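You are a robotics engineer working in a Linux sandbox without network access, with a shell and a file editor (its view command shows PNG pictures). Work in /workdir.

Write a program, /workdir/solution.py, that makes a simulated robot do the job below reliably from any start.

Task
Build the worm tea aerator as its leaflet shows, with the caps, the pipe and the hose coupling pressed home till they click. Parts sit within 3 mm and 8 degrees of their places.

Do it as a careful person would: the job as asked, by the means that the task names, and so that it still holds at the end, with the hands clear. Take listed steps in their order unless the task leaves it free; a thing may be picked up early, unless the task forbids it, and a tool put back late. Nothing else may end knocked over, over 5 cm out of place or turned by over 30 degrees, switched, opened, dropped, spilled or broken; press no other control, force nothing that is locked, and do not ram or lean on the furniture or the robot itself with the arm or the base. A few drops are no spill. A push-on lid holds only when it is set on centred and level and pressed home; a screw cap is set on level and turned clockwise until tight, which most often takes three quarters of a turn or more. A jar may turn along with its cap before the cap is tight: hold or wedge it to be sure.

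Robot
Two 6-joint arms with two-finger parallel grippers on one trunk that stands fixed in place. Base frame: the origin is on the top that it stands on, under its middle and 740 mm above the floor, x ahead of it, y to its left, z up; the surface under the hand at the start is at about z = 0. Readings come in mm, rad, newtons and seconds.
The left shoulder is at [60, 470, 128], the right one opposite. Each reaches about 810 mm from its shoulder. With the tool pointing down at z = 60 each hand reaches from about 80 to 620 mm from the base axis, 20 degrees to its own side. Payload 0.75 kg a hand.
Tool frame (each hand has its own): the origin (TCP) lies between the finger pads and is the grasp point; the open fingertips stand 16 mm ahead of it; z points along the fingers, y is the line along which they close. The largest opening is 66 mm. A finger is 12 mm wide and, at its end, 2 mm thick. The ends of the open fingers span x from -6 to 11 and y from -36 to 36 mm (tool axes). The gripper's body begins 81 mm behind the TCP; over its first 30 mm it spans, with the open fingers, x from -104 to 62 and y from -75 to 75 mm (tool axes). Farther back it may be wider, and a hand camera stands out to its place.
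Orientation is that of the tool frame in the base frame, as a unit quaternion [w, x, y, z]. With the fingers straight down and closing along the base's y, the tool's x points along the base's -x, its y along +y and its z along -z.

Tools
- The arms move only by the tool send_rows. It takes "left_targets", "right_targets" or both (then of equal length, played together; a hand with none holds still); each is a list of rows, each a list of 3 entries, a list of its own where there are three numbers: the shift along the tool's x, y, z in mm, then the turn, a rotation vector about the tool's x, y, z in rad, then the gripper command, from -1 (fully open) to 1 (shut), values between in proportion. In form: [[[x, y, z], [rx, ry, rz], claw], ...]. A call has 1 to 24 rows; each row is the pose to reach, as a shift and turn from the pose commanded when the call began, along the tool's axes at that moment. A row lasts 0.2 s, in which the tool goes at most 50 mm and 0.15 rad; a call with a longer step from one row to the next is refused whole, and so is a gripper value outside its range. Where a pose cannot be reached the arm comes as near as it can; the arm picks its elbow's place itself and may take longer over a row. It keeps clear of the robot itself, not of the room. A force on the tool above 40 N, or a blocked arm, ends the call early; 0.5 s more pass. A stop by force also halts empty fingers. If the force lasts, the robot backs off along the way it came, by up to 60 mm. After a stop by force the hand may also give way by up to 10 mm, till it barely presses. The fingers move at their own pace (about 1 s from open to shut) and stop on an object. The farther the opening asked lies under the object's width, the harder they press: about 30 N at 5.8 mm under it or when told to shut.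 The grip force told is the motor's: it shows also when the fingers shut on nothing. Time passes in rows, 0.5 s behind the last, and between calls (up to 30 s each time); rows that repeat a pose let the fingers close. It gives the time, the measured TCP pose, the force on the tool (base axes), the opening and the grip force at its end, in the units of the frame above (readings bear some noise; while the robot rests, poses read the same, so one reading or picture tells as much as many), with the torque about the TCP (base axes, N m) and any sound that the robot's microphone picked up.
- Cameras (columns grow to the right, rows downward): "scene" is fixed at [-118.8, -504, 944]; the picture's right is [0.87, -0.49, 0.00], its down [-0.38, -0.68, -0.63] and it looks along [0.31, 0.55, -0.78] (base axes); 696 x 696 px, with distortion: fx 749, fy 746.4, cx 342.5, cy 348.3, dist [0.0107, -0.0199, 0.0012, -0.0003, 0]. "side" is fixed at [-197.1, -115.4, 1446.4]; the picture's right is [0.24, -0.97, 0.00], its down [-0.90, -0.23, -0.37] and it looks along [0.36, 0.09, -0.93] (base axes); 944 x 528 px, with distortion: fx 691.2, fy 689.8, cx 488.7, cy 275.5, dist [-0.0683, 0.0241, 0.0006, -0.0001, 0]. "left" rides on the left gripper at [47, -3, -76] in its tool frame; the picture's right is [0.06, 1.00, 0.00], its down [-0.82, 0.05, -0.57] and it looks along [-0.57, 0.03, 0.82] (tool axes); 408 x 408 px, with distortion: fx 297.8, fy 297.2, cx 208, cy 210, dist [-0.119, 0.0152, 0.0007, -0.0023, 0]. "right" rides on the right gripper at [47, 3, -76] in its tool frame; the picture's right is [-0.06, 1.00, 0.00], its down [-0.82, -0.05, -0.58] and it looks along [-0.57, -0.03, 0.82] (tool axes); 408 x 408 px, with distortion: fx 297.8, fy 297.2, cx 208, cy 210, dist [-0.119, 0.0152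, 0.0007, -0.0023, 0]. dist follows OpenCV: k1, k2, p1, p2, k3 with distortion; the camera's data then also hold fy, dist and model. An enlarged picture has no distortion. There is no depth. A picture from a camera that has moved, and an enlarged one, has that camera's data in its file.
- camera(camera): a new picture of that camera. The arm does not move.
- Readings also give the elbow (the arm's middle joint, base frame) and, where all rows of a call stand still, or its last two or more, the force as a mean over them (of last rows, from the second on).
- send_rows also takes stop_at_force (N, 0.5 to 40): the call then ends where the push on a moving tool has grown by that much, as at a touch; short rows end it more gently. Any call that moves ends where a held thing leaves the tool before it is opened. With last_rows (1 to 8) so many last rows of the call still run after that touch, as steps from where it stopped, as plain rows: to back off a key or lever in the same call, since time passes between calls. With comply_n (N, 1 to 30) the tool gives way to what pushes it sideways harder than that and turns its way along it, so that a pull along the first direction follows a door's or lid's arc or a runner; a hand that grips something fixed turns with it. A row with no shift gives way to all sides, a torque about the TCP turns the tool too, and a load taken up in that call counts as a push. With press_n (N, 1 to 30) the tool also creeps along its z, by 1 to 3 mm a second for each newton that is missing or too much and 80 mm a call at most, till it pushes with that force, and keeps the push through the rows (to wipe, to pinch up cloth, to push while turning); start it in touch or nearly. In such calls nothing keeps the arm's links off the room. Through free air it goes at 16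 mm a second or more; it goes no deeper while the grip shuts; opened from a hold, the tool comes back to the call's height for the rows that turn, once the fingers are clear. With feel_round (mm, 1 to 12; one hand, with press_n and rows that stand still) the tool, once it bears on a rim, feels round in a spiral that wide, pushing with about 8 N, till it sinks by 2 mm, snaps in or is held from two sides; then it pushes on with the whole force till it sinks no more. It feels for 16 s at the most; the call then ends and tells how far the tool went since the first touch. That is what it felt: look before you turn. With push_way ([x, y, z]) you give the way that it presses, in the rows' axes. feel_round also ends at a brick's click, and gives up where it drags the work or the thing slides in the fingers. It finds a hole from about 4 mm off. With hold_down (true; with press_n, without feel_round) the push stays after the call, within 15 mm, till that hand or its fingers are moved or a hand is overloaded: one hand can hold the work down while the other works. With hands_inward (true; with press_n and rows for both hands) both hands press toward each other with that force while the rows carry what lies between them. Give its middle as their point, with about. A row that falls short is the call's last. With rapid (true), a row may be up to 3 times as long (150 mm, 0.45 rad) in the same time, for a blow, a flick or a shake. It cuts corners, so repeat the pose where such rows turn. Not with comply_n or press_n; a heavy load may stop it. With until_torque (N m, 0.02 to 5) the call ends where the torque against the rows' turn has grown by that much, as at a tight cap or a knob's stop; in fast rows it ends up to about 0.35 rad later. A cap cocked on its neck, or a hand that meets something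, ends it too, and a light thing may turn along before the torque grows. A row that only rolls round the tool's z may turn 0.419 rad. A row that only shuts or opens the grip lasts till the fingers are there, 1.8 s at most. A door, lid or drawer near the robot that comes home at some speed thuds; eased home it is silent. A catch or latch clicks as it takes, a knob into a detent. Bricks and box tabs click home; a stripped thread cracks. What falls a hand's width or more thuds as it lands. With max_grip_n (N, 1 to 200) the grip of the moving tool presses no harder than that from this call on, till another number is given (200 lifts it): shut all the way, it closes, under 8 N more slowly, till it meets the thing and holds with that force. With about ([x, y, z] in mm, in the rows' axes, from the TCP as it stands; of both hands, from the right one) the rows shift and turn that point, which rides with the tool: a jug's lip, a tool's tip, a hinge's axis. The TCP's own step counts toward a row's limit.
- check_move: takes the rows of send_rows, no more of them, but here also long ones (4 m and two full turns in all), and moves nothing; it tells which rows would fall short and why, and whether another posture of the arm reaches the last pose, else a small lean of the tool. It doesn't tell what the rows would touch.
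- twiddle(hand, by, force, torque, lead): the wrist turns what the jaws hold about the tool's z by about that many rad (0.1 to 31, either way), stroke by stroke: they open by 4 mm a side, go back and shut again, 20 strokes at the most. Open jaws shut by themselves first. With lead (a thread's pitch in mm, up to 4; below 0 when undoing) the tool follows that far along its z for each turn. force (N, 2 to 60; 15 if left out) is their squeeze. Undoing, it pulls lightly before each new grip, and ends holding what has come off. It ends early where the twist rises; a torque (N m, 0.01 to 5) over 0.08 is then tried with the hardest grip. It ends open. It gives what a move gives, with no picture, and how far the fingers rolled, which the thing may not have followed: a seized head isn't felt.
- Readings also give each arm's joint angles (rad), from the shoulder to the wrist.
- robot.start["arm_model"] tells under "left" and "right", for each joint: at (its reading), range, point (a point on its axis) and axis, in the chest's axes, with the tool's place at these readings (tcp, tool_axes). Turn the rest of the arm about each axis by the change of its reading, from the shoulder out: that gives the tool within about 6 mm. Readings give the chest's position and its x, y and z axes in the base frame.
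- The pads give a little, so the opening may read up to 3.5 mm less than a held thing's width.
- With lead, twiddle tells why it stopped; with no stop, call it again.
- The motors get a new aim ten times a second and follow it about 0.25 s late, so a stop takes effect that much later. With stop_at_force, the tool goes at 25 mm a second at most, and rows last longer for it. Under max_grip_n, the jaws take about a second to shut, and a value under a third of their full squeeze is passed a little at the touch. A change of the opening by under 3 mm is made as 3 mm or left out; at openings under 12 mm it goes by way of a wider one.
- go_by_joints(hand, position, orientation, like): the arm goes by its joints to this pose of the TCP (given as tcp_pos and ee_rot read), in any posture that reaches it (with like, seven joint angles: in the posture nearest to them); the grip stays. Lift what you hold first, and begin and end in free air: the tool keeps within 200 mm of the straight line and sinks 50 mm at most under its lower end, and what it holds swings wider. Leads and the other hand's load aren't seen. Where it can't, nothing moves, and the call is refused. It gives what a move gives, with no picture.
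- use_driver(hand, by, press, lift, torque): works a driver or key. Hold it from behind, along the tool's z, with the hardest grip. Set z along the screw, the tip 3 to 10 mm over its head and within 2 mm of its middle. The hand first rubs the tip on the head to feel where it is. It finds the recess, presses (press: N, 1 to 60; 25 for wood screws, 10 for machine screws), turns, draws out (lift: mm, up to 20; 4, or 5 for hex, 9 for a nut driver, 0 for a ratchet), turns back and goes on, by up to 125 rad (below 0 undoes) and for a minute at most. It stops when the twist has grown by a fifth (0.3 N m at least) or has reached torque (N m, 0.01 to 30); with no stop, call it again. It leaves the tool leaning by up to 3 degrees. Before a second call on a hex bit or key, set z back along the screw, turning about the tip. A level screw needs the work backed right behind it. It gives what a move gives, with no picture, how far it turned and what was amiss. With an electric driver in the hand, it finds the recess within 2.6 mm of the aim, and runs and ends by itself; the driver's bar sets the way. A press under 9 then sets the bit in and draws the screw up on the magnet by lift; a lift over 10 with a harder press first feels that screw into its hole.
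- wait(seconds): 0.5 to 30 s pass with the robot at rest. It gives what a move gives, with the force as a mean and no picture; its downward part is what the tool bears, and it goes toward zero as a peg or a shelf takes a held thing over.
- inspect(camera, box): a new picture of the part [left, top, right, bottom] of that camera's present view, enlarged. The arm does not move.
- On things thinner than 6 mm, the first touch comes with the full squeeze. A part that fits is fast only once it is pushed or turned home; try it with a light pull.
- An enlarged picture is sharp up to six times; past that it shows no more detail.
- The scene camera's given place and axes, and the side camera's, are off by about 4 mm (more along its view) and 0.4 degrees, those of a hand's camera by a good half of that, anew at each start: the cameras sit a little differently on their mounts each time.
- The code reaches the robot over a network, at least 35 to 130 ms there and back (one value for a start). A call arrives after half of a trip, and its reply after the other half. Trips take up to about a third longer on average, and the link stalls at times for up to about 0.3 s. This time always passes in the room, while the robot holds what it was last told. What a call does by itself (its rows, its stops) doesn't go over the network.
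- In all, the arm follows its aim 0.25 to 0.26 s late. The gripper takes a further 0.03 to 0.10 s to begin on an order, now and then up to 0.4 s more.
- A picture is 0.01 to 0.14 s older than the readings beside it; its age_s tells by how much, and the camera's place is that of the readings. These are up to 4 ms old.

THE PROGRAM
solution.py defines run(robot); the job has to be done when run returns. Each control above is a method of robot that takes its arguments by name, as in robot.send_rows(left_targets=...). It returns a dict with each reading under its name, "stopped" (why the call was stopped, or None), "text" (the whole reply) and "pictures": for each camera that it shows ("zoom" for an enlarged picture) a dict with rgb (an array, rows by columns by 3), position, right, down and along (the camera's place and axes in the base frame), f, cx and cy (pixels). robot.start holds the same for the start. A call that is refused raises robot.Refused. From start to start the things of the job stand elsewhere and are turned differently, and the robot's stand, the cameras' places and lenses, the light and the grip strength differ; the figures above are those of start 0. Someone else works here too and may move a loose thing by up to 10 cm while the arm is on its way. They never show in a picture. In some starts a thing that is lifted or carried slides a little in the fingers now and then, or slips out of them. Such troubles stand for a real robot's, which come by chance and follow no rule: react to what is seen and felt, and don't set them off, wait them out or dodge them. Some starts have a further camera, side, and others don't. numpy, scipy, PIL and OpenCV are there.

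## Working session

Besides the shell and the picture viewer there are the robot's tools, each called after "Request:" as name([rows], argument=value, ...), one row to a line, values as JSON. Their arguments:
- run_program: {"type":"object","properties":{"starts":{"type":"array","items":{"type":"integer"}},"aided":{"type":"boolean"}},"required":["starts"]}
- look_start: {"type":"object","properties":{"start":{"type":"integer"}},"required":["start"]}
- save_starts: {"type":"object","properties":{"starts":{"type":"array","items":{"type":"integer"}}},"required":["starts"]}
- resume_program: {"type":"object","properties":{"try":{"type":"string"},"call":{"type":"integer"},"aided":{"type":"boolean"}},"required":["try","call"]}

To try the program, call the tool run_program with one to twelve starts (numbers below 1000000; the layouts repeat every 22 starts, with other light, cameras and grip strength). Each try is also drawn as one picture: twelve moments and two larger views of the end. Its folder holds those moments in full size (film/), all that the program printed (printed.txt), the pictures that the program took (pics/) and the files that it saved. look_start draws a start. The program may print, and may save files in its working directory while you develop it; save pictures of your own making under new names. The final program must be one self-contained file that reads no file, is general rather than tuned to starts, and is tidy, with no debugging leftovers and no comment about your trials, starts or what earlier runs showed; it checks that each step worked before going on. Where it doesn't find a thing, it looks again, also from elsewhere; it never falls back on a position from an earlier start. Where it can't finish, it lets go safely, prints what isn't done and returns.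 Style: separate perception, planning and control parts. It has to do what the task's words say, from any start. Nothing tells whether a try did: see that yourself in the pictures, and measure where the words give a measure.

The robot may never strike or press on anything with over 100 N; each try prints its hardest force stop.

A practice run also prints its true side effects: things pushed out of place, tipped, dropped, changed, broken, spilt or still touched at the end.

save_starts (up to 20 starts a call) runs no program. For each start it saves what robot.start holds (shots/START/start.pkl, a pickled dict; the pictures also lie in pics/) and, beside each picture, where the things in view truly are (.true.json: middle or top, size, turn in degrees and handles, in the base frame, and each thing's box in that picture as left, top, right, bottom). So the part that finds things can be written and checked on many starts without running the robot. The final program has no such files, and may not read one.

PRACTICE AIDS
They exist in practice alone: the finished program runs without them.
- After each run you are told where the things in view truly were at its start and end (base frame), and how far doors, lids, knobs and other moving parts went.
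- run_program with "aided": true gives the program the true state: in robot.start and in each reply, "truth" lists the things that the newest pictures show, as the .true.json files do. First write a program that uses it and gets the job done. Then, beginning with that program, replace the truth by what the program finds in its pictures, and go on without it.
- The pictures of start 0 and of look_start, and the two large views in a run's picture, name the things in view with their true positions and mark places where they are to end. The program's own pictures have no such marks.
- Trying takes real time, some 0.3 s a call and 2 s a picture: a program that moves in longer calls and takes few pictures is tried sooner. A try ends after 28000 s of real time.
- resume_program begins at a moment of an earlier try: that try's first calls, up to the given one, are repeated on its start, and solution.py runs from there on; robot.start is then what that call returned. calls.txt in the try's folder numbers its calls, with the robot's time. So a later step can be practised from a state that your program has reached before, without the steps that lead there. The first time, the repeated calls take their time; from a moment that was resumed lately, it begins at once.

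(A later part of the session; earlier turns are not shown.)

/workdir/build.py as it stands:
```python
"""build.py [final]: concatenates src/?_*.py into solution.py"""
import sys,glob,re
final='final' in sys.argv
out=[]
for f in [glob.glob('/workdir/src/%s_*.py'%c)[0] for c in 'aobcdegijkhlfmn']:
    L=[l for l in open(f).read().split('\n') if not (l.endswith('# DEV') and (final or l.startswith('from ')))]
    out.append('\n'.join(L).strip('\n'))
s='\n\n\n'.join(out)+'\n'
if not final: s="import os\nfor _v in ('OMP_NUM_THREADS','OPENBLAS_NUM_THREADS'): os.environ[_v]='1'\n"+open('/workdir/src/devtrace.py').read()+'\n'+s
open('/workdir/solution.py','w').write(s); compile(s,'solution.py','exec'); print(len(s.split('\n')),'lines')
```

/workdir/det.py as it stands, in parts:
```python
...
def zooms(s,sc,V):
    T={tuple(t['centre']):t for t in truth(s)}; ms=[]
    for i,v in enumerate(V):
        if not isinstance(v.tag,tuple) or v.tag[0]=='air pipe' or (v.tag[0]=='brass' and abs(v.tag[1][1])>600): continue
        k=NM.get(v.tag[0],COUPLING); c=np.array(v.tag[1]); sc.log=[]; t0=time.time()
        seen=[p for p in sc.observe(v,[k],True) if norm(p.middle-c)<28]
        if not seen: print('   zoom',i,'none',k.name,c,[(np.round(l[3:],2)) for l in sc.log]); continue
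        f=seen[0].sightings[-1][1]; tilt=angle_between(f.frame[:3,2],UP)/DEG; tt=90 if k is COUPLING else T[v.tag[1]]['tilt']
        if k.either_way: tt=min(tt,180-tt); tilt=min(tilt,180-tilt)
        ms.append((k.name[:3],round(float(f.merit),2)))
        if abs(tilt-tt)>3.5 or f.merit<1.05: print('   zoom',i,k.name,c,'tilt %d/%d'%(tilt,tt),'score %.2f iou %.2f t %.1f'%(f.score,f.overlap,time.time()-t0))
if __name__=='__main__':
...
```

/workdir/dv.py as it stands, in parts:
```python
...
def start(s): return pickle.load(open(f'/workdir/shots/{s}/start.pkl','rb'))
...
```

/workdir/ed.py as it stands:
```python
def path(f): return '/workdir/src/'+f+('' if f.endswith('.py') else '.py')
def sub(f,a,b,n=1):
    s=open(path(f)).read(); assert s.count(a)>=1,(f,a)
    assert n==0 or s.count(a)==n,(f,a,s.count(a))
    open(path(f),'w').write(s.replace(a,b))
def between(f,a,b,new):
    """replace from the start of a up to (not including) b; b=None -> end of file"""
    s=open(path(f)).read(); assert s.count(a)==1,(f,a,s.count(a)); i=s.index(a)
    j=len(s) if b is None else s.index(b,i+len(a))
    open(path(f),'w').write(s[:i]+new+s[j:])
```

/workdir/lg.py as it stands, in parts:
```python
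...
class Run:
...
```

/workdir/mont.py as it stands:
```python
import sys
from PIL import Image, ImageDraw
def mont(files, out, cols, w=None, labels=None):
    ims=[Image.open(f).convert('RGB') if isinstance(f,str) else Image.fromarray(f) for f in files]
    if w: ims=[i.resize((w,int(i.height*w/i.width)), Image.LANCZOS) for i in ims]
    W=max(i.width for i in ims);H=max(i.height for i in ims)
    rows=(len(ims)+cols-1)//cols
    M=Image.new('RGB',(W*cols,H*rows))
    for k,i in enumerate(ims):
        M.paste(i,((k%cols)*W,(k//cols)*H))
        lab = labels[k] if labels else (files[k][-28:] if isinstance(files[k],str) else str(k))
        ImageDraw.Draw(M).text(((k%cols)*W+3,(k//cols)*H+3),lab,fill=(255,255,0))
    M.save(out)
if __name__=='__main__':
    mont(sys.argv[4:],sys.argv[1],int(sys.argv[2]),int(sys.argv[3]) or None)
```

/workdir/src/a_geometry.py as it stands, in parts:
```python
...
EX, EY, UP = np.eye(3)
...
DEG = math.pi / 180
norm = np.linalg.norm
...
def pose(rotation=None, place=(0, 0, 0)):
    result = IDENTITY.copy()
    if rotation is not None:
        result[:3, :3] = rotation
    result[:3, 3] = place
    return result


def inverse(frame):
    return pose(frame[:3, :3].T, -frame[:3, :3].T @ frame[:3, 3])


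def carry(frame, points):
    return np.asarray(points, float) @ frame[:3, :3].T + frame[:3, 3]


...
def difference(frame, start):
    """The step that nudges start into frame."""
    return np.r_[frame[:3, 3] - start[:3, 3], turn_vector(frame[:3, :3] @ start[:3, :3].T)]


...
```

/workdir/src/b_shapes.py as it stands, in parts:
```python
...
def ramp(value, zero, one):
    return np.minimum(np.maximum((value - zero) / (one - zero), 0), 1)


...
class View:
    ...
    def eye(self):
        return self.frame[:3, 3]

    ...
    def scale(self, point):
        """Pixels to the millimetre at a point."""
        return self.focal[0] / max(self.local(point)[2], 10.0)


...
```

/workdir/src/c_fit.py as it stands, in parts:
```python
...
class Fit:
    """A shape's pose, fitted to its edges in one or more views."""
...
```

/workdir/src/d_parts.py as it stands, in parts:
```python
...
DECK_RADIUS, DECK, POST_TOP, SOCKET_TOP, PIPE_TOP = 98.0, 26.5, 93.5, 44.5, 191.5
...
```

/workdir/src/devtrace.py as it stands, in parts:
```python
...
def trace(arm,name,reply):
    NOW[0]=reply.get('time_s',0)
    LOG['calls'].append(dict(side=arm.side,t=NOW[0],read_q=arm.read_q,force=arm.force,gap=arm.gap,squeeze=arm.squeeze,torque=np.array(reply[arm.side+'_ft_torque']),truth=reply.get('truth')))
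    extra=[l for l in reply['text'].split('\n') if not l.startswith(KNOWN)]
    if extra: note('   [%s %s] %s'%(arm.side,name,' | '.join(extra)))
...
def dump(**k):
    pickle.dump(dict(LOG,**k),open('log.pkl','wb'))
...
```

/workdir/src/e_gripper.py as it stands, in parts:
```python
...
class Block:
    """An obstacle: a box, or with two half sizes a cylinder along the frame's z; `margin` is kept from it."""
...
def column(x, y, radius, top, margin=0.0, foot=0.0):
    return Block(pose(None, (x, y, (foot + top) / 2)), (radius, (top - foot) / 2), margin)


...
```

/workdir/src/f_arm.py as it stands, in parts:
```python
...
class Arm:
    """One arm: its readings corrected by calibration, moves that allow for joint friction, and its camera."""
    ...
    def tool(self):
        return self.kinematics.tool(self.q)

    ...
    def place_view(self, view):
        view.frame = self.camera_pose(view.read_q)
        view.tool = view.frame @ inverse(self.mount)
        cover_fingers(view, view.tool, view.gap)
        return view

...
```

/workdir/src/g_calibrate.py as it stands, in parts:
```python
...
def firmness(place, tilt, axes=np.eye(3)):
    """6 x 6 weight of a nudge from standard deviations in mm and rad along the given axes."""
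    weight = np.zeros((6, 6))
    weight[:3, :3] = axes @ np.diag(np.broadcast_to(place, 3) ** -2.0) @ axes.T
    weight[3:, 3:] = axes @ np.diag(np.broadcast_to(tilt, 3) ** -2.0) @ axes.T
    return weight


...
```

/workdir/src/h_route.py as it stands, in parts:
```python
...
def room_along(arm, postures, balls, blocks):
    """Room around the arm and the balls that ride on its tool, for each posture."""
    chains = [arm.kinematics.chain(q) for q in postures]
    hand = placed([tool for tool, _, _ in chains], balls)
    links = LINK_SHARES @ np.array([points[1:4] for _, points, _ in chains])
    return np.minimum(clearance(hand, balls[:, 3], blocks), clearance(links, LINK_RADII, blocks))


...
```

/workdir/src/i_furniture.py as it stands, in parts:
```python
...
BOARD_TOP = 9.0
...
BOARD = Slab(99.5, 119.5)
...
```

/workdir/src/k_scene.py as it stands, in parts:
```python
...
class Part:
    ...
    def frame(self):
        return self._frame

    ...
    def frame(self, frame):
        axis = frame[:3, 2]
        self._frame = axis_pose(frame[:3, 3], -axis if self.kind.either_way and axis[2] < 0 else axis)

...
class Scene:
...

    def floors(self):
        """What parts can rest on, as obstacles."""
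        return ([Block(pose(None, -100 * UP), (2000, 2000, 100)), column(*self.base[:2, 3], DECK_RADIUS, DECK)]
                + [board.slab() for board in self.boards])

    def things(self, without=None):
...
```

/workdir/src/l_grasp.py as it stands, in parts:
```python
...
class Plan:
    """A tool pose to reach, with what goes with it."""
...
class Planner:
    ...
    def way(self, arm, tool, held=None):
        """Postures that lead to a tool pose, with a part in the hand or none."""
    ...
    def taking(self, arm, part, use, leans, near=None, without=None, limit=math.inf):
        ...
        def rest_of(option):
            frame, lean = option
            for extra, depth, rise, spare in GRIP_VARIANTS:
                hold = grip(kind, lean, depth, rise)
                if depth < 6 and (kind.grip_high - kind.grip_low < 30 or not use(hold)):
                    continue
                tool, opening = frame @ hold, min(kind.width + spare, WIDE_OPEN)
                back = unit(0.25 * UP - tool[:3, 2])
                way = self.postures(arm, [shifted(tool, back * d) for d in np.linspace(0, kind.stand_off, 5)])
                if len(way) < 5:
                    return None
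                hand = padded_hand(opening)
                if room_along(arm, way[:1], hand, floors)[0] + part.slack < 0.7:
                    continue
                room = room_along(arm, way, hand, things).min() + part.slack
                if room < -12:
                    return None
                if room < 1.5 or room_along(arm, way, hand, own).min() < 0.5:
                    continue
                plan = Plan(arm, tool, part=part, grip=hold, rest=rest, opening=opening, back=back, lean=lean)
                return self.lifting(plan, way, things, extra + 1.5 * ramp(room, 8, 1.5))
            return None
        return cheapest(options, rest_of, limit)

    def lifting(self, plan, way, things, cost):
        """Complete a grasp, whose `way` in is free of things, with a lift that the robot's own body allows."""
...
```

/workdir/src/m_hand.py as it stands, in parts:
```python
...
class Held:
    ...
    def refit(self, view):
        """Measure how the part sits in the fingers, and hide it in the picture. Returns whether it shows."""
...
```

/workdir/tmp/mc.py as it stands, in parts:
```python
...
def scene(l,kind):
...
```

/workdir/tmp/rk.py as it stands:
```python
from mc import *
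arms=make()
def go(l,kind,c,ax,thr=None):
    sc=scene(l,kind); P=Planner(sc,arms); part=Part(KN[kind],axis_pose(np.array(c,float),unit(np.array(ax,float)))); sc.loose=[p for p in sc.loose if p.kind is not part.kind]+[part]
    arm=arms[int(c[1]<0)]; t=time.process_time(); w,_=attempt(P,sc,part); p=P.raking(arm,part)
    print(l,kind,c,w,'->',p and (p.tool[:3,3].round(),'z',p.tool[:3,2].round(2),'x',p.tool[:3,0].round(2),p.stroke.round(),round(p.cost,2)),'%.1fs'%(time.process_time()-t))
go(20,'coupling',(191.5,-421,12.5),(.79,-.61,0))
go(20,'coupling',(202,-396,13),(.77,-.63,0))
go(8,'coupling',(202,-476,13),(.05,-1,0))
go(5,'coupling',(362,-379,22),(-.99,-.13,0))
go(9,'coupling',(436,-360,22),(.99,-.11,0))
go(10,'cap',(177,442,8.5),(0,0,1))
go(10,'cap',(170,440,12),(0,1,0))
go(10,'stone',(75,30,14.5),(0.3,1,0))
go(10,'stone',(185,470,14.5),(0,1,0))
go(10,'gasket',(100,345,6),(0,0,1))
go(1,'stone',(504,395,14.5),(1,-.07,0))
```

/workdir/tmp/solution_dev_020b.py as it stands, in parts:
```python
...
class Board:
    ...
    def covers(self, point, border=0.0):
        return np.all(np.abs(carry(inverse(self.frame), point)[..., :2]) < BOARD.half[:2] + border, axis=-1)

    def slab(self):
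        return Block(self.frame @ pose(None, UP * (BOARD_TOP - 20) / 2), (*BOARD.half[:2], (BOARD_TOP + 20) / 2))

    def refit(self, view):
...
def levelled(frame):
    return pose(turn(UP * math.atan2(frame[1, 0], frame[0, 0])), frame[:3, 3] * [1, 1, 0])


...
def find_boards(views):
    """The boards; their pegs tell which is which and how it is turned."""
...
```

View /workdir/tmp/m2.png

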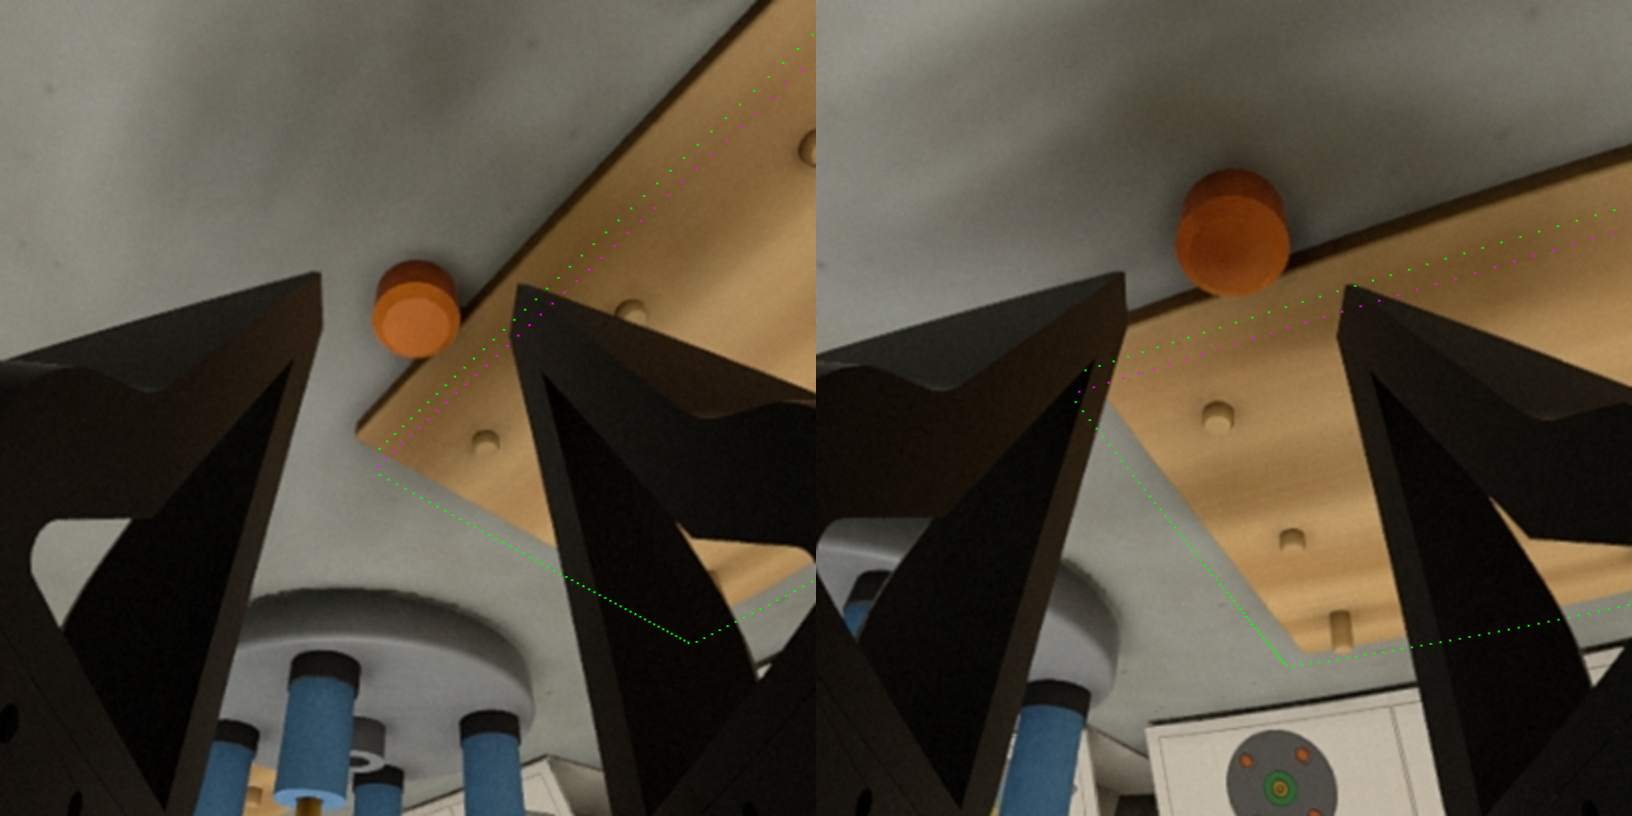

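```bash
cd /workdir; cat dv.py | head -50; cat src/c_fit.py; ls shots | head -30
```

```text
"""dev helpers"""
import sys,glob,json,pickle,os
import numpy as np, cv2
from PIL import Image
np.set_printoptions(precision=2,suppress=True,linewidth=170)
def loadpic(f):
    f=f[:-4] if f.endswith('.png') else f
    d=json.load(open(f+'.json')); d['rgb']=np.array(Image.open(f+'.png').convert('RGB')); return d
def truth(s):
    T={}
    for f in glob.glob(f'/workdir/shots/{s%22}/pics/*.true.json'):
        for t in json.load(open(f))['things']: T[(t['name'],tuple(t['centre']))]=t
    return list(T.values())
def start(s): return pickle.load(open(f'/workdir/shots/{s}/start.pkl','rb'))
from mont import mont
def survey(run):
    """views of a survey run, placed by its calibration"""
    sys.path.insert(0,'/workdir/src')
    import h_route as H
    L=pickle.load(open(glob.glob(f'/workdir/runs/{run}/log.pkl')[0],'rb'))
    class R: start=L['start']
    arms={}
    for s in('left','right'):
        a=arms[s]=H.Arm(R,s,None); a.errors,a.mount_error,a.told_mount=L['arms'][s]
    out=[]; W={s:np.median([H.usual_grey(e['pic']['rgb']) for e in L['log'] if e['side']==s and e['tag'] in('find','survey')],axis=0) for s in arms}
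    for e in L['log']:
        v=H.View(e['pic'],W[e['side']]); v.read_q,v.gap,v.tag,v.side,v.truth,v.arm=e['read_q'],e['gap'],e['tag'],e['side'],e['truth'],arms[e['side']]
        out.append(arms[e['side']].place_view(v))
    c=f'/workdir/runs/{run}/recal.pkl'
    if not os.path.exists(c):
        sg=[(arms[v.side],v,H.fit_base(v,H.shifted(L['base'],[0,0,-4.5]),20)) for v in out if v.tag in('base','find')]
        base,miss=H.calibrate(list(arms.values()),[g for g in sg if g[2]],L['base'])
        pickle.dump((base,{s:a.errors for s,a in arms.items()}),open(c,'wb'))
    base,E=pickle.load(open(c,'rb'))
    for s in E: arms[s].errors=E[s]
    for v in out: arms[v.side].place_view(v)
    return out,arms,base
RUNS={0:'007_start0',2:'007_start2',**{s:'008_start%d'%s for s in(1,3,6,7,8,10,13,14,15,18)}}
from b_shapes import *  # DEV

# ======================================================================================
# Perception: fitting a shape to the edges in a picture
# ======================================================================================

NEUTRAL = {'grey', 'white', 'steel'}
MESH_PITCH = 3.6
OUTLINE_BLUR = 0.15                 # pixels by which the lighter background eats into an outline


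def without_mesh(view, shape, frame):
    """The view as it suits a fit: the holes of a wire mesh are filled in."""
    return view.smoothed(MESH_PITCH * view.scale(frame[:3, 3])) if shape.paints == ['steel'] else view


class Edges:
    """A shape's edges in a view, each matched to the best colour step across it within `span` pixels."""

    def __init__(self, view, shape, frame, span, others=(), spacing=4.0):
        eye = carry(inverse(frame), view.eye)
        points, tangents, normals, outline, solid = shape.edges(eye, spacing / view.scale(frame[:3, 3]))
        world = carry(frame, points)
        px = view.pixels(world)
        keep = view.shows(world, 3)
        if len(shape.paints) > 1:
            keep &= np.array(shape.paints)[solid] != 'steel'
        if keep.any():
            keep &= sample(view.covered, px[None])[0] < 0.5
        for other, place in others:
            back = inverse(place)
            keep &= ~other.blocks(carry(back, world), carry(back, view.eye), slack=-0.6)
        self.view, self.count = view, int(keep.sum())
        self.points, self.outline, self.solid, px = points[keep], outline[keep], solid[keep], px[keep]
        if not self.count:
            return
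        world = world[keep]
        along = unit(view.pixels(world + 0.1 * tangents[keep] @ frame[:3, :3].T) - px)
        across = np.c_[along[:, 1], -along[:, 0]]
        outward = view.pixels(world + 0.1 * normals[keep] @ frame[:3, :3].T) - px
        self.across = across * np.where((across * outward).sum(1) < 0, -1, 1)[:, None]
        step = max(0.5, span / 12)
        gap = math.ceil(2.5 / step)
        offsets = np.arange(-math.ceil(span / step) - gap, math.ceil(span / step) + gap + 1) * step
        line = px[:, None] + self.across[:, None] * offsets[:, None]
        tone = sum(sample(view.tone, line + along[:, None] * k) for k in (-1.5, 0, 1.5)) / 3
        half = math.ceil(1 / step)
        change = norm(np.roll(tone, -half, 1) - np.roll(tone, half, 1), axis=2)[:, gap:-gap]
        contrast = change / (tone.mean(2)[:, gap:-gap] + 40)
        merit = contrast / (contrast + 0.08)
        for name in set(shape.paints):
            rows = np.array([paint == name for paint in shape.paints])[self.solid]
            if rows.any():
                paint = sample(view.paint(name), line[rows])
                inside, outside = paint[:, :-2 * gap], paint[:, 2 * gap:]
                if name == 'black':
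                    light = tone[rows].max(2) + 5
                    outside = outside * ramp(light[:, 2 * gap:] / light[:, :-2 * gap], 1.45, 1.1)
                fits = np.where(self.outline[rows, None], (0.1 + 0.9 * inside) * (1 - 0.85 * outside),
                                0.1 + 0.5 * np.maximum(inside, outside))
                merit[rows] *= 0.15 + 0.6 * inside if name in NEUTRAL else fits
        merit *= sample(view.covered, line)[:, gap:-gap] < 0.5
        offsets = offsets[gap:-gap]
        peak = (change[:, 1:-1] >= change[:, :-2]) & (change[:, 1:-1] > change[:, 2:])
        best = np.argmax(peak * merit[:, 1:-1] * np.exp(-(offsets[1:-1] / span) ** 2), 1) + 1
        row = np.arange(self.count)
        a, b, c = change[row, best - 1], change[row, best], change[row, best + 1]
        self.offset = offsets[best] + step * np.clip(0.5 * (a - c) / np.minimum(a - 2 * b + c, -1e-6), -1, 1)
        self.offset += OUTLINE_BLUR * self.outline
        self.merit = merit[row, best] * peak[row, best - 1]
        self.found = px + self.across * self.offset[:, None]

    def equations(self, frame, tolerance):
        """Weighted normal equations for a nudge of the frame."""
        view = self.view
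        world = carry(frame, self.points)
        miss = ((self.found - view.pixels(world)) * self.across).sum(1)
        local = view.local(world)
        pull = self.across * view.focal / local[:, 2:]
        pull = np.c_[pull, -(pull * local[:, :2]).sum(1) / local[:, 2]] @ view.frame[:3, :3].T
        slopes = np.c_[pull, np.cross(world - frame[:3, 3], pull)]
        weight = self.merit ** 2 / (1 + (miss / tolerance) ** 2) ** 2
        return slopes.T @ (slopes * weight[:, None]), slopes.T @ (miss * weight)

    def support(self, tolerance=1.2):
        return np.minimum(self.merit / 0.35, 1) * np.exp(-(self.offset / tolerance) ** 2)


class Fit:
    """A shape's pose, fitted to its edges in one or more views."""

    def __init__(self, views, shape, frame, spans=(10, 6, 4, 2.5, 2), belief=None, others=()):
        """`belief` is what is known beforehand: a pose and the 6 x 6 weight of a nudge from it."""
        centre, firmness = belief or (frame, np.diag([1 / 30 ** 2] * 3 + [1 / 0.5 ** 2] * 3))
        views = [without_mesh(view, shape, frame) for view in views]
        self.weight = np.zeros((6, 6))
        for span in spans:
            matches = [Edges(view, shape, frame, span, others) for view in views]
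            for tolerance in (span, span / 1.6, span / 2.5):
                parts = [m.equations(frame, tolerance) for m in matches if m.count]
                trust = 4 / span ** 2
                self.weight = trust * sum((p[0] for p in parts), np.zeros((6, 6)))
                pull = trust * sum((p[1] for p in parts), np.zeros(6)) + firmness @ difference(centre, frame)
                frame = nudged(frame, np.linalg.solve(self.weight + firmness, pull))
        self.frame, self.seen_from = frame, views[0].frame
        self.matches = [m for m in (Edges(view, shape, frame, 2.5, others) for view in views) if m.count]
        self.count = sum(m.count for m in self.matches)
        self.support = sum(m.support().sum() for m in self.matches)
        self.score = self.support / (self.count + 3)
        outline = np.concatenate([m.support()[m.outline] for m in self.matches] + [np.zeros(3)])
        self.outline_score = outline.mean()
        ways = sum((np.c_[m.support(), np.ones(m.count)].T @ m.across ** 2 for m in self.matches), np.zeros((2, 2)))
        self.even_score = np.mean(ways[0] / (ways[1] + 1.5))           # upright and level edges count alike


def alignments(view, shape, frame, reach, others=(), count=4):
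    """Shifts of the frame by up to `reach` mm that lay the shape's edges best on those of the picture."""
    place = frame[:3, 3]
    view = without_mesh(view, shape, frame).reduced(2.0 / view.scale(place))
    slopes = [cv2.Sobel(view.tone, cv2.CV_32F, *order, scale=0.25) / (view.tone.mean(2, keepdims=True) + 40)
              for order in ((1, 0), (0, 1))]
    steps = np.arange(-int(reach * view.scale(place)) - 1, int(reach * view.scale(place)) + 2)
    shifts, found = np.stack(np.meshgrid(steps, steps), -1).reshape(-1, 1, 2), []
    for depth in np.linspace(-reach, reach, 5):
        moved = shifted(frame, unit(place - view.eye) * depth)
        edges = Edges(view, shape, moved, 2, others, spacing=3.0)
        if edges.count < 10:
            continue
        px = view.pixels(carry(moved, edges.points)) + shifts
        contrast = norm(sum(sample(slope, px) * edges.across[:, k, None] for k, slope in enumerate(slopes)), axis=-1)
        total = (contrast / (contrast + 0.1)).mean(1).reshape(len(steps), -1).astype(np.float32)
        for index in np.flatnonzero(total == cv2.dilate(total, np.ones((3, 3), np.uint8))):
            found.append((total.flat[index], shifted(moved, view.frame[:3, :2] @ shifts[index, 0] / view.scale(place))))
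    return [moved for _, moved in sorted(found, key=lambda item: -item[0])[:count]]


def silhouette(view, shape, frame, solids=None):
    """Mask of the pixels that the shape's solids cover, holes included."""
    mask = np.zeros((view.height, view.width), np.uint8)
    angle = np.linspace(0, 2 * math.pi, 24, endpoint=False)
    circle = np.c_[np.cos(angle), np.sin(angle), np.zeros(24)]
    for index, (x, y, profile) in enumerate(shape.solids):
        if solids is None or index in solids:
            rings = carry(frame, np.array([x, y, 0]) + circle * profile[:, None, :1] + UP * profile[:, None, 1:])
            if view.local(rings)[..., 2].min() > 5:
                px = (view.pixels(rings) * 8).round().astype(np.int32)
                for i in range(len(px)):
                    cv2.fillConvexPoly(mask, cv2.convexHull(np.r_[px[i - 1], px[i]]), 1, cv2.LINE_8, 3)
    return mask


def slide(view, shape, frame, reach):
    """Shift the shape across the picture, by up to `reach` pixels, to where its colours match best."""
    total = np.zeros((2 * reach + 1, 2 * reach + 1), np.float32)
    whole = silhouette(view, shape, frame, [i for i, paint in enumerate(shape.paints) if paint not in NEUTRAL])
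    for name in set(shape.paints) - NEUTRAL:
        mask = silhouette(view, shape, frame, [i for i, paint in enumerate(shape.paints) if paint == name])
        rim = cv2.dilate(mask, np.ones((9, 9), np.uint8)) > whole
        if mask.any():
            template = (mask - 0.6 * rim * mask.sum() / max(rim.sum(), 1)).astype(np.float32)
            paint = view.paint(name) * (1 - view.covered)
            total += cv2.matchTemplate(np.pad(paint, reach), template, cv2.TM_CCORR)
    offsets = np.arange(-reach, reach + 1) / reach
    total *= np.exp(-0.3 * (offsets[:, None] ** 2 + offsets ** 2))
    if total.max() <= 0:
        return frame
    row, column = np.unravel_index(np.argmax(total), total.shape)
    middle = view.pixels(frame[:3, 3]) if view.shows(frame[:3, 3]) else np.array([view.width, view.height]) / 2
    before, after = view.rays([middle, middle + [column - reach, row - reach]])
    rotation = swing(before, after)
    return pose(rotation, view.eye - rotation @ view.eye) @ frame
0
1
10
11
12
13
14
15
16
17
18
19
2
3
4
5
6
7
8
9
```

```bash
cd /workdir; cat > tmp/bd.py <<'E'
"""board belief (survey + refits as in the run) against a wide refit in each close view"""
import pickle,numpy as np,sys
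sys.path.insert(0,'/workdir'); sys.path.insert(0,'/workdir/src')
from lg import *
np.set_printoptions(precision=1,suppress=True,linewidth=170)
def load(run):
    R=Run(run); st=start(0)
    class Rb: start=st
    arms={}
    for s in('left','right'):
        a=arms[s]=Arm(Rb,s,None); a.errors,a.mount_error,a.told_mount=R.L['arms'][s]
    def view(i):
        v=R.view(i); v.arm=arms[v.side]; return v.arm.place_view(v)
    return R,view
def pr(f): return np.r_[f[:2,3],math.atan2(f[1,0],f[0,0])/DEG]
if __name__=='__main__':
    R,view=load(sys.argv[1])
    t0=[float(l.split()[0]) for l in open(R.dir+'/trace.txt') if ' survey ' in l][0]
    idx=[i for i,e in enumerate(R.L['views']) if e['t']<=t0+.1]
    print('last view frame diff',difference(view(60).frame,R.view(60).frame))
    vs=[view(i) for i in idx if R.L['views'][i]['pic'].get('dist') is not None]
    bs=find_boards(vs)
    for b in bs: print(pr(b.frame))
    b=max(bs,key=lambda b:b.frame[1,3]); f0=b.frame
    for i,e in enumerate(R.L['views']):
        if i in idx or e['pic'].get('dist') is None or not b.covers(e['tool'][:3,3],60) or e['tool'][2,3]>160: continue
        v=view(i)
        fit=Fit([v],BOARD,f0,spans=(30,20,12,7,5,3,2),belief=(f0,firmness([15,15,.3],[.001,.001,.05])))
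        b.refit(v)
        print(i,'%.0f'%e['t'],'wide',pr(fit.frame),'%.2f'%fit.score,fit.count,'tracked',pr(b.frame))
E
python3 tmp/bd.py 040_start110
```

```text
last view frame diff [ 0.2 -0.2 -0.1  0.   0.   0. ]
[310.2 342.    0.6]
[ 308.7 -193.6    0.6]
26 116 wide [310.3 342.1   0.6] 0.90 64 tracked [310.3 342.1   0.6]
27 118 wide [309.7 342.7   0.6] 0.90 47 tracked [309.8 342.7   0.6]
32 164 wide [309.4 342.4   0.6] 0.93 50 tracked [309.4 342.7   0.6]
33 167 wide [309.6 339.9   0.6] 0.88 29 tracked [309.6 342.7   0.6]
38 204 wide [309.7 343.    0.5] 0.88 43 tracked [309.8 343.    0.5]
39 207 wide [309.6 343.1   0.6] 0.85 30 tracked [309.6 343.1   0.6]
44 242 wide [312.2 341.9   1.4] 0.54 50 tracked [311.2 341.8   1.2]
45 245 wide [319.9 341.    1.4] 0.44 42 tracked [311.6 340.6   1.1]
50 286 wide [310.  342.6   0.7] 0.90 38 tracked [310.2 342.4   1. ]
51 288 wide [309.5 341.2   0.4] 0.62 35 tracked [309.9 340.9   0.7]
52 291 wide [309.5 342.7   0.6] 0.93 47 tracked [309.5 342.7   0.7]
53 294 wide [309.8 343.    0.4] 0.91 44 tracked [309.8 342.9   0.5]
58 337 wide [307.9 343.3  -0.4] 0.68 35 tracked [309.6 342.4   0.5]
59 340 wide [310.8 341.2   0.4] 0.45 34 tracked [309.7 341.1   0.5]
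64 383 wide [307.9 342.5   0.6] 0.77 73 tracked [307.9 342.5   0.6]
65 385 wide [309.9 343.1   0.6] 0.87 57 tracked [309.8 343.1   0.6]
93 550 wide [312.5 342.9   0.5] 0.62 90 tracked [312.5 342.9   0.5]
94 552 wide [311.6 342.8   0.6] 0.67 77 tracked [311.6 342.8   0.6]
98 595 wide [313.2 342.3   0.5] 0.59 85 tracked [313.2 342.3   0.5]
99 599 wide [314.8 342.1   0.6] 0.63 92 tracked [314.8 342.1   0.6]
101 620 wide [314.6 341.5   0.7] 0.69 105 tracked [314.6 341.5   0.7]
102 626 wide [315.7 341.3   1.1] 0.60 63 tracked [315.8 341.1   1. ]
106 674 wide [309.5 342.8   0.9] 0.91 41 tracked [310.9 342.5   0.6]
107 682 wide [311.6 342.   -0.2] 0.48 71 tracked [311.  341.8   0.9]
111 731 wide [310.3 339.3   0.9] 0.62 45 tracked [310.4 339.3   0.9]
112 735 wide [310.8 343.3   1.2] 0.86 34 tracked [310.7 343.1   1.1]
```

```bash
cd /workdir; cat > tmp/bd2.py <<'E'
import sys; sys.path.insert(0,'/workdir/tmp')
from bd import *
import multiprocessing as mp
class V(Slab):
    def __init__(s,mode): super().__init__(99.5,119.5); s.mode=mode
    def edges(self, eye, spacing):
        found = []
        for out in (EX, EY, -EX, -EY):
            along = np.cross(UP, out)
            length = abs(along @ self.half) - 3
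            foot = out * self.half + along * np.linspace(-length, length, min(int(length / spacing), 50) + 2)[:, None]
            facing = (eye - out * self.half) @ out > 0.15 * eye[2]
            opts={'A':((0, True), (BOARD_TOP, False)),'B':((BOARD_TOP, False),),'C':((BOARD_TOP, True),),'D':((0, False), (BOARD_TOP, True)),'E':((0, False), (BOARD_TOP, False))}[self.mode]
            for z, outline in opts if facing else ((BOARD_TOP, True),):
                found.append(np.c_[foot + UP * z, np.tile(np.r_[along, out, outline], (len(foot), 1))])
        found = np.concatenate(found)
        return found[:, :3], found[:, 3:6], found[:, 6:9], found[:, 9] > 0, np.zeros(len(found), int)
M='ABCDE'
def one(run):
    cv2.setNumThreads(1)
    R,view=load(run)
    t0=[float(l.split()[0]) for l in open(R.dir+'/trace.txt') if ' survey ' in l][0]
    idx=[i for i,e in enumerate(R.L['views']) if e['t']<=t0+.1]
    bs=find_boards([view(i) for i in idx if R.L['views'][i]['pic'].get('dist') is not None])
    res=[]
    for i,e in enumerate(R.L['views']):
        if i in idx or e['pic'].get('dist') is None or e['tool'][2,3]>160 or any(m[0].startswith('held') for m in e['marks']): continue
        for b in bs:
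            if not b.covers(e['tool'][:3,3],70): continue
            v=view(i); row=[]
            for m in M:
                fit=Fit([v],V(m),b.frame,spans=(7*v.scale(b.frame[:3,3])**.5,5,3,2),belief=(b.frame,firmness([3,3,.3],[.001,.001,.01])))
                ok=fit.count>25 and fit.score>.4
                p=v.tool[:3,3]*[1,1,0]
                d=carry(levelled(fit.frame)@inverse(b.frame),p)-p
                row.append((norm(d[:2]) if ok else np.nan,fit.score))
            res.append((run,i,np.array(row)))
    return res
if __name__=='__main__':
    runs=[os.path.basename(d) for d in sorted(glob.glob('/workdir/runs/040_*')+glob.glob('/workdir/runs/038_*')) if '038_start108' not in d]
    with mp.Pool(6) as P: res=sum(P.map(one,runs),[])
    A=np.array([r[2] for r in res]); print(A.shape)
    for k,m in enumerate(M):
        d=A[:,k,0]; print(m,'used %.2f'%np.isfinite(d).mean(),'pct50/80/95/99',np.nanpercentile(d,[50,80,95,99]),'>2.5: %d'%(d>2.5).sum(),'score %.2f'%np.median(A[:,k,1]))
    pickle.dump(res,open('/workdir/tmp/bd2.pkl','wb'))
E
nproc; OMP_NUM_THREADS=1 timeout 550 python3 tmp/bd2.py
```

```text
2
(753, 5, 2)
A used 0.87 pct50/80/95/99 [1.1 2.  3.6 4.2] >2.5: 90 score 0.76
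B used 0.85 pct50/80/95/99 [1.  1.6 2.5 4.1] >2.5: 33 score 0.84
C used 0.85 pct50/80/95/99 [1.  1.8 2.7 4.1] >2.5: 51 score 0.82
D used 0.87 pct50/80/95/99 [1.  1.7 2.6 3.6] >2.5: 40 score 0.74
E used 0.87 pct50/80/95/99 [1.  1.6 2.4 3.8] >2.5: 27 score 0.76
```

```bash
cd /workdir; cat > tmp/bd3.py <<'E'
import pickle,numpy as np
np.set_printoptions(precision=2,suppress=True,linewidth=170)
res=pickle.load(open('tmp/bd2.pkl','rb'))
A=np.array([r[2] for r in res])
for k in (1,4):
  for lo,hi in ((.4,.5),(.5,.6),(.6,.7),(.7,.8),(.8,1)):
    m=(A[:,k,1]>lo)&(A[:,k,1]<=hi)&np.isfinite(A[:,k,0]); d=A[m,k,0]
    print('ABCDE'[k],lo,m.sum(),np.percentile(d,[50,80,95]),(d>2.5).sum())
for r in res:
    if r[2][1,0]>2.5 or r[2][4,0]>2.5: print(r[0],r[1],r[2][[0,1,4]].ravel())
E
python3 tmp/bd3.py
```

```text
B 0.4 8 [1.54 2.54 3.84] 2
B 0.5 26 [1.52 2.26 3.78] 4
B 0.6 63 [1.15 1.83 2.53] 4
B 0.7 145 [0.97 1.87 3.06] 10
B 0.8 398 [0.88 1.43 2.23] 13
E 0.4 24 [1.29 1.78 2.55] 2
E 0.5 71 [1.31 1.8  2.84] 6
E 0.6 123 [1.07 1.83 2.54] 7
E 0.7 167 [0.95 1.62 2.37] 6
E 0.8 271 [0.79 1.4  1.97] 6
038_start130 71 [2.64 0.7  2.64 0.7  2.64 0.7 ]
038_start130 77 [3.55 0.82 3.55 0.82 3.55 0.82]
038_start130 81 [3.77 0.62 3.96 0.94 3.94 0.67]
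038_start130 92 [2.5  0.67 3.01 0.9  2.93 0.62]
038_start43 102 [4.06 0.7  4.06 0.7  4.06 0.7 ]
038_start65 120 [2.93 0.93 2.93 0.93 2.93 0.93]
038_start86 77 [3.34 0.78 3.34 0.78 3.34 0.78]
038_start90 59 [3.32 0.64 3.25 0.84 3.25 0.62]
038_start90 97 [2.34 0.75 2.55 0.86 2.48 0.71]
038_start90 114 [2.68 0.7  2.68 0.7  2.68 0.7 ]
038_start90 120 [4.   0.63 4.   0.63 4.   0.63]
038_start92 87 [2.74 0.92 2.74 0.92 2.74 0.92]
038_start94 120 [3.19 0.68 3.19 0.68 3.19 0.68]
038_start96 74 [3.25 0.66 4.01 0.7  2.38 0.51]
038_start96 75 [3.83 0.71 4.29 0.74 3.41 0.54]
038_start96 80 [3.03 0.63 3.15 0.76 3.11 0.6 ]
038_start96 89 [3.85 0.53 3.2  0.79 1.95 0.63]
038_start96 90 [4.79 0.59 4.79 0.59 4.79 0.59]
038_start99 74 [4.51 0.75 4.26 0.76 4.37 0.75]
038_start99 75 [6.38 0.72 6.4  0.78 6.33 0.71]
038_start99 118 [2.7  0.59 2.7  0.88 2.7  0.58]
040_start105 47 [3.89 0.4  4.05 0.53 3.35 0.42]
040_start105 53 [2.55 0.65 2.55 0.65 2.55 0.65]
040_start105 70 [2.41 0.76 2.23 0.91 2.61 0.45]
040_start105 92 [3.92 0.54 4.81 0.69 4.56 0.57]
040_start105 93 [ nan 0.37 2.76 0.45  nan 0.36]
040_start106 102 [3.65 0.82 3.65 0.82 3.65 0.82]
040_start106 132 [2.64 0.91 2.64 0.91 2.64 0.91]
040_start107 81 [ nan 0.36 4.43 0.42  nan 0.36]
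040_start111 64 [2.74 0.85 2.74 0.85 2.74 0.85]
040_start113 43 [0.26 0.75 2.55 0.87 0.26 0.74]
040_start113 89 [4.   0.59 2.51 0.92 2.47 0.82]
040_start113 116 [2.59 0.58 2.59 0.58 2.59 0.58]
040_start114 114 [2.98 0.5  2.98 0.5  2.98 0.5 ]
```

```bash
cd /workdir; cat > tmp/bd4.py <<'E'
import sys; sys.path.insert(0,'/workdir/tmp')
from bd2 import *
import i_furniture as F
def one(run):
    cv2.setNumThreads(1)
    R,view=load(run)
    t0=[float(l.split()[0]) for l in open(R.dir+'/trace.txt') if ' survey ' in l][0]
    idx=[i for i,e in enumerate(R.L['views']) if e['t']<=t0+.1]
    vs=[view(i) for i in idx if R.L['views'][i]['pic'].get('dist') is not None]
    out=[]
    for m in 'ABE':
        F.BOARD=V(m); out.append(np.concatenate([pr(b.frame) for b in sorted(F.find_boards(vs),key=lambda b:b.frame[1,3])]))
    return run,out
if __name__=='__main__':
    runs=[os.path.basename(d) for d in sorted(glob.glob('/workdir/runs/040_*')+glob.glob('/workdir/runs/038_*')) if '038_start108' not in d]
    with mp.Pool(2) as P:
        for run,o in P.imap(one,runs): print(run,o[0],'B-A',o[1]-o[0],'E-A',o[2]-o[0])
E
OMP_NUM_THREADS=1 timeout 570 python3 tmp/bd4.py
```

```text
038_start100 [ 366.7 -320.9   -0.   367.6  238.2   -0.1] B-A [ 0.2  0.  -0.   0.1 -0.1 -0. ] E-A [ 0.1 -0.  -0.   0.  -0.1 -0. ]
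038_start130 [ 308.1 -345.2    1.5  316.7  239.7   -0.2] B-A [-1.   0.   0.1  0.3 -0.   0.1] E-A [-0.4 -0.  -0.1  0.3 -0.   0.1]
038_start43 [ 321.1 -271.8   -2.6  317.   289.1   -0.1] B-A [-0.5  0.4 -0.3  0.2 -0.4  0. ] E-A [-0.2  0.2 -0.1  0.1 -0.3  0. ]
038_start65 [ 321.3 -272.3   -2.7  317.   288.8   -0.2] B-A [ 0.2  0.4 -0.1  0.  -0.3  0. ] E-A [ 0.2  0.3 -0.1  0.  -0.2  0. ]
038_start86 [ 308.  -346.1    1.6  315.9  239.3   -0.1] B-A [-0.2  0.  -0.   0.1 -0.  -0. ] E-A [-0.1  0.  -0.   0.1 -0.  -0. ]
038_start90 [ 326.3 -313.7   -0.4  316.6  240.1    0. ] B-A [ 0.2 -0.  -0.   0.2 -0.1  0. ] E-A [ 0.2 -0.  -0.   0.2 -0.   0. ]
038_start91 [ 322.  -286.2   20.   315.8  290.1   -0.3] B-A [ 0.1  0.1  0.   0.2 -0.4  0.1] E-A [-0.   0.2 -0.   0.1 -0.3  0.1]
038_start92 [ 268.9 -272.    -9.1  264.7  290.9    0.2] B-A [-0.1 -0.4 -0.1  0.  -0.3 -0. ] E-A [-0.  -0.2 -0.   0.  -0.2 -0. ]
038_start94 [ 320.6 -336.2   10.5  315.5  242.4    0.6] B-A [ 0.1  0.3 -0.   0.2 -0.1  0. ] E-A [ 0.1  0.2  0.   0.1 -0.1  0. ]
038_start96 [ 321.6 -291.7    3.3  312.3  241.4    0.1] B-A [ 0.1 -0.1 -0.1  0.4 -0.1  0.1] E-A [ 0.   0.1 -0.   0.4 -0.1  0. ]
038_start99 [ 370.7 -321.9   -4.1  370.   233.2   -0.2] B-A [-0.3  0.  -0.1  0.  -0.   0. ] E-A [-0.1  0.  -0.   0.  -0.   0. ]
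040_start103 [ 287.7 -383.3    9.8  316.2  184.4   -1. ] B-A [ 0.1  0.  -0.   0.1 -0.  -0. ] E-A [ 0.1  0.  -0.   0.1 -0.  -0. ]
040_start104 [ 248.4 -180.5   -1.8  257.5  339.6    0.3] B-A [-0. -0.  0.  0.  0.  0.] E-A [-0. -0.  0.  0.  0.  0.]
040_start105 [ 344.  -298.1    6.1  369.6  287.2   -0.1] B-A [ 0.3  0.1  0.  -0.3  0.4  0. ] E-A [ 0.2  0.1  0.  -0.2  0.2  0. ]
040_start106 [ 280.1 -349.3   -9.   317.9  237.3   -0.7] B-A [-0.1  0.   0.   0.2 -0.  -0. ] E-A [-0.1 -0.  -0.   0.1  0.  -0. ]
040_start107 [ 353.4 -262.3    1.8  361.   290.5   -0.1] B-A [ 0.   0.3 -0.   0.1 -0.2  0.1] E-A [ 0.   0.2 -0.   0.1 -0.1  0. ]
040_start109 [ 320.8 -272.1   -2.7  316.8  289.5   -0.1] B-A [-0.5  0.6 -0.3  0.2 -0.4  0.1] E-A [-0.3  0.4 -0.2  0.1 -0.2  0. ]
040_start110 [ 308.7 -193.6    0.6  310.2  342.     0.6] B-A [ 0.1 -0.   0.   0.1 -0.   0. ] E-A [ 0.1 -0.   0.   0.1  0.   0. ]
040_start111 [ 352.3 -258.5  -11.9  360.8  288.3   -0.3] B-A [ 0.1  0.1 -0.   0.2  0.1  0.1] E-A [ 0.1  0.2 -0.   0.1  0.   0.1]
040_start112 [ 326.4 -314.6   -0.8  316.8  239.7   -0. ] B-A [ 0.  -0.   0.   0.3 -0.2  0. ] E-A [ 0.  -0.   0.   0.2 -0.1  0. ]
040_start113 [ 322.  -285.6   20.1  316.   289.8   -0.4] B-A [ 0.1  0.1  0.1  0.2 -0.   0.1] E-A [ 0.1  0.1  0.   0.2 -0.1  0.1]
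040_start114 [ 268.4 -271.    -9.1  264.6  291.2    0.3] B-A [ 0.1 -0.4 -0.1 -0.  -0.3 -0. ] E-A [ 0.  -0.1 -0.  -0.  -0.2 -0. ]
040_start115 [ 311.9 -338.9    3.8  316.8  242.9    0.4] B-A [ 0.2  0.  -0.   0.3 -0.1  0. ] E-A [ 0.1  0.  -0.   0.2 -0.   0. ]
```

```bash
cd /workdir; cat > tmp/e50.py <<'E'
from ed import *
sub('i_furniture','''    def edges(self, eye, spacing):
        found = []
''','''    def edges(self, eye, spacing):
        """Those of the top alone, as a side that shows may be lit or in deep shadow."""
        found = []
''')
sub('i_furniture','''            foot = out * self.half + along * np.linspace(-length, length, min(int(length / spacing), 50) + 2)[:, None]
            facing = (eye - out * self.half) @ out > 0.15 * eye[2]
            for z, outline in ((0, True), (BOARD_TOP, False)) if facing else ((BOARD_TOP, True),):
                found.append(np.c_[foot + UP * z, np.tile(np.r_[along, out, outline], (len(foot), 1))])
''','''            foot = out * self.half + along * np.linspace(-length, length, min(int(length / spacing), 50) + 2)[:, None]
            outline = (eye - out * self.half) @ out <= 0.15 * eye[2]
            found.append(np.c_[foot + UP * BOARD_TOP, np.tile(np.r_[along, out, outline], (len(foot), 1))])
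''')
sub('i_furniture','''    def slab(self):
        return Block(self.frame @ pose(None, UP * (BOARD_TOP - 20) / 2), (*BOARD.half[:2], (BOARD_TOP + 20) / 2))
''','''    def slab(self, border):
        return Block(self.frame @ pose(None, UP * (BOARD_TOP - 20) / 2), (*BOARD.half[:2] + border, (BOARD_TOP + 20) / 2))
''')
sub('k_scene','''    def floors(self):
        """What parts can rest on, as obstacles."""
        return ([Block(pose(None, -100 * UP), (2000, 2000, 100)), column(*self.base[:2, 3], DECK_RADIUS, DECK)]
                + [board.slab() for board in self.boards])
''','''    def floors(self, border=0.0):
        """What parts can rest on, as obstacles, widened by a `border`."""
        return ([Block(pose(None, -100 * UP), (2000, 2000, 100)), column(*self.base[:2, 3], DECK_RADIUS + border, DECK)]
                + [board.slab(border) for board in self.boards])
''')
sub('l_grasp','''                plan = Plan(arm, tool, part=part, grip=hold, rest=rest, opening=opening, back=back, lean=lean)
                return self.lifting(plan, way, things, extra + 1.5 * ramp(room, 8, 1.5))
''','''                plan = Plan(arm, tool, part=part, grip=hold, rest=rest, opening=opening, back=back, lean=lean)
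                brink = room_along(arm, way[:1], hand, self.scene.floors(border=3.0))[0]
                return self.lifting(plan, way, things, extra + 1.5 * ramp(room, 8, 1.5) + ramp(brink, 0.7, -2))
''')
E
PYTHONPATH=.:$PYTHONPATH python3 tmp/e50.py; grep -n "slab(" src/*.py tmp/mc.py tmp/rk.py; sed -n 1,60p tmp/mc.py
```

```text
src/i_furniture.py:57:    def slab(self, border):
src/k_scene.py:82:                + [board.slab(border) for board in self.boards])
"""mc.py mode(noise|moved) part(0/1) n : planning availability"""
import sys,pickle,time,os
sys.path.insert(0,'/workdir/src'); sys.path.insert(0,'/workdir')
from n_job import *
import f_arm,l_grasp
KN={st[0].kind.name:st[0].kind for st in STEPS}; ORDER=list(KN)
st=pickle.load(open('/workdir/shots/0/start.pkl','rb'))
class Rb:
    start=st; Refused=ValueError
def fake(arm,postures,gap): return int(np.argmin(np.r_[room_along(arm,postures,padded_hand(gap),ROBOT_BODY)>float(os.environ.get("THR",0)),False]))
def make(robot=None):
    arms=[Arm(robot or Rb,k,Ear()) for k in('left','right')]
    if not robot:
        Arm.allowed=fake
        for a in arms: a.read_q=a.kinematics.posture(parked(a))
    return arms
def scene(l,kind):
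    D=pickle.load(open('/workdir/tmp/scenes/%d.pkl'%l,'rb')); sc=Scene()
    sc.base,sc.leaflets,sc.pots=D['base'],D['leaf'],D['pots']; sc.boards=[Board(f,LARGE_PEGS if big else SMALL_PEGS) for f,big in D['boards']]
    k=ORDER.index(kind)
    for s in STEPS[:k]:
        for seat in s: sc.set_built(seat)
    for j in range(k,8):
        ps=sorted([x for x in D['loose'] if x[0]==ORDER[j]],key=lambda x:-x[2])[:len(STEPS[j])]
        sc.loose+=[Part(KN[n],f) for n,f,_ in ps]
    return sc
def attempt(P,sc,part):
    seat=STEPS[ORDER.index(part.kind.name)][0]
    p=P.direct([part],seat)
    if p: return 'd',p
    p=P.staging([part])
    if p: return 's',p
    nb=[o for o in sc.loose if o.kind not in (part.kind,PIPE) and norm(o.middle-part.middle)<60+o.kind.size]
    p=nb and P.staging(nb)
    return ('n',p) if p else ('-',None)
def moved(sc,part,rng):
    for _ in range(200):
        c=part.middle+rng.uniform(25,100)*level(rng.uniform(0,7)); ax=part.axis
        ax=UP*np.sign(ax[2]) if abs(ax[2])>0.7 else turn_z(rng.normal(0,0.3))@unit(ax*[1,1,0])
        g=sc.ground(c)
        if g not in (0,BOARD_TOP) or not sc.on_bench(c): continue
        c[2]=g+part.kind.depth(ax); f=axis_pose(c,ax)
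        if clearance(carry(f,part.kind.balls[None,:,:3]),part.kind.balls[:,3]-1,sc.things(part)+sc.floors()[1:])[0]>0 and clearance(carry(f,part.kind.balls[None,:,:3]),part.kind.balls[:,3],sc.things(part))[0]>4: return f
if __name__=='__main__':
    mode,half,n=sys.argv[1],int(sys.argv[2]),int(sys.argv[3]); arms=make(); out=[]
    for l in range(half,21,2):
        rng=np.random.default_rng(l)
        for kind in ORDER:
            if kind=='pipe' and mode=='moved': continue
            for i in range(len(scene(l,kind).parts(KN[kind]))):
                res=''
                for r in range(n):
                    sc=scene(l,kind); P=Planner(sc,arms); part=sc.parts(KN[kind])[i]
                    sc.loose=[p for p in sc.loose if p is part or p.kind is not part.kind]
                    if mode=='moved':
                        f=moved(sc,part,rng)
                        if f is None: continue
                        part.frame=f
                    else:
                        part.frame=nudged(part.frame,np.r_[rng.normal(0,1.2,3),rng.normal(0,0.025,3)])
```

```bash
cd /workdir; sed -n 60,80p tmp/mc.py; echo '{}' > tmp/dev.json; python3 build.py; (OMP_NUM_THREADS=1 timeout 500 python3 tmp/mc.py noise 0 1 > tmp/mc0.txt &  OMP_NUM_THREADS=1 timeout 500 python3 tmp/mc.py noise 1 1 > tmp/mc1.txt; wait); tail -n 15 tmp/mc0.txt tmp/mc1.txt | cut -c1-200
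```

```text
                        part.frame=nudged(part.frame,np.r_[rng.normal(0,1.2,3),rng.normal(0,0.025,3)])
                        for b in sc.boards: b.frame=shifted(b.frame,np.r_[rng.normal(0,1,2),0])
                    w,p=attempt(P,sc,part); res+=w
                    out.append((l,kind,i,part.frame,[b.frame for b in sc.boards],w,p and p.cost))
                    if w in '-n': print(l,kind,i,w,part.middle.round(),part.axis.round(2),'shoulder %d'%min(norm((part.middle-a.kinematics.shoulder)[:2]) for a in arms),flush=True)
                    if mode=='noise' and r==1 and res=='dd' and max(o[-1] for o in out[-2:])<1.2: break
    pickle.dump(out,open('/workdir/tmp/mc_%s_%d.pkl'%(mode,half),'wb'))
    print('DONE',{w:sum(o[5]==w for o in out) for w in 'dsn-'},time.process_time())
3088 lines
==> tmp/mc0.txt <==
10 cap 0 - [176. 442.  10.] [-0.01  0.02  1.  ] shoulder 119
14 gasket 3 n [463. 359.   9.] [-0.04 -0.02  1.  ] shoulder 417
DONE {'d': 176, 's': 9, 'n': 1, '-': 1} 68.511858174

==> tmp/mc1.txt <==
3 stone 3 n [323. 141.  16.] [-0.13 -0.99  0.05] shoulder 421
DONE {'d': 165, 's': 3, 'n': 1, '-': 0} 50.755314525
```

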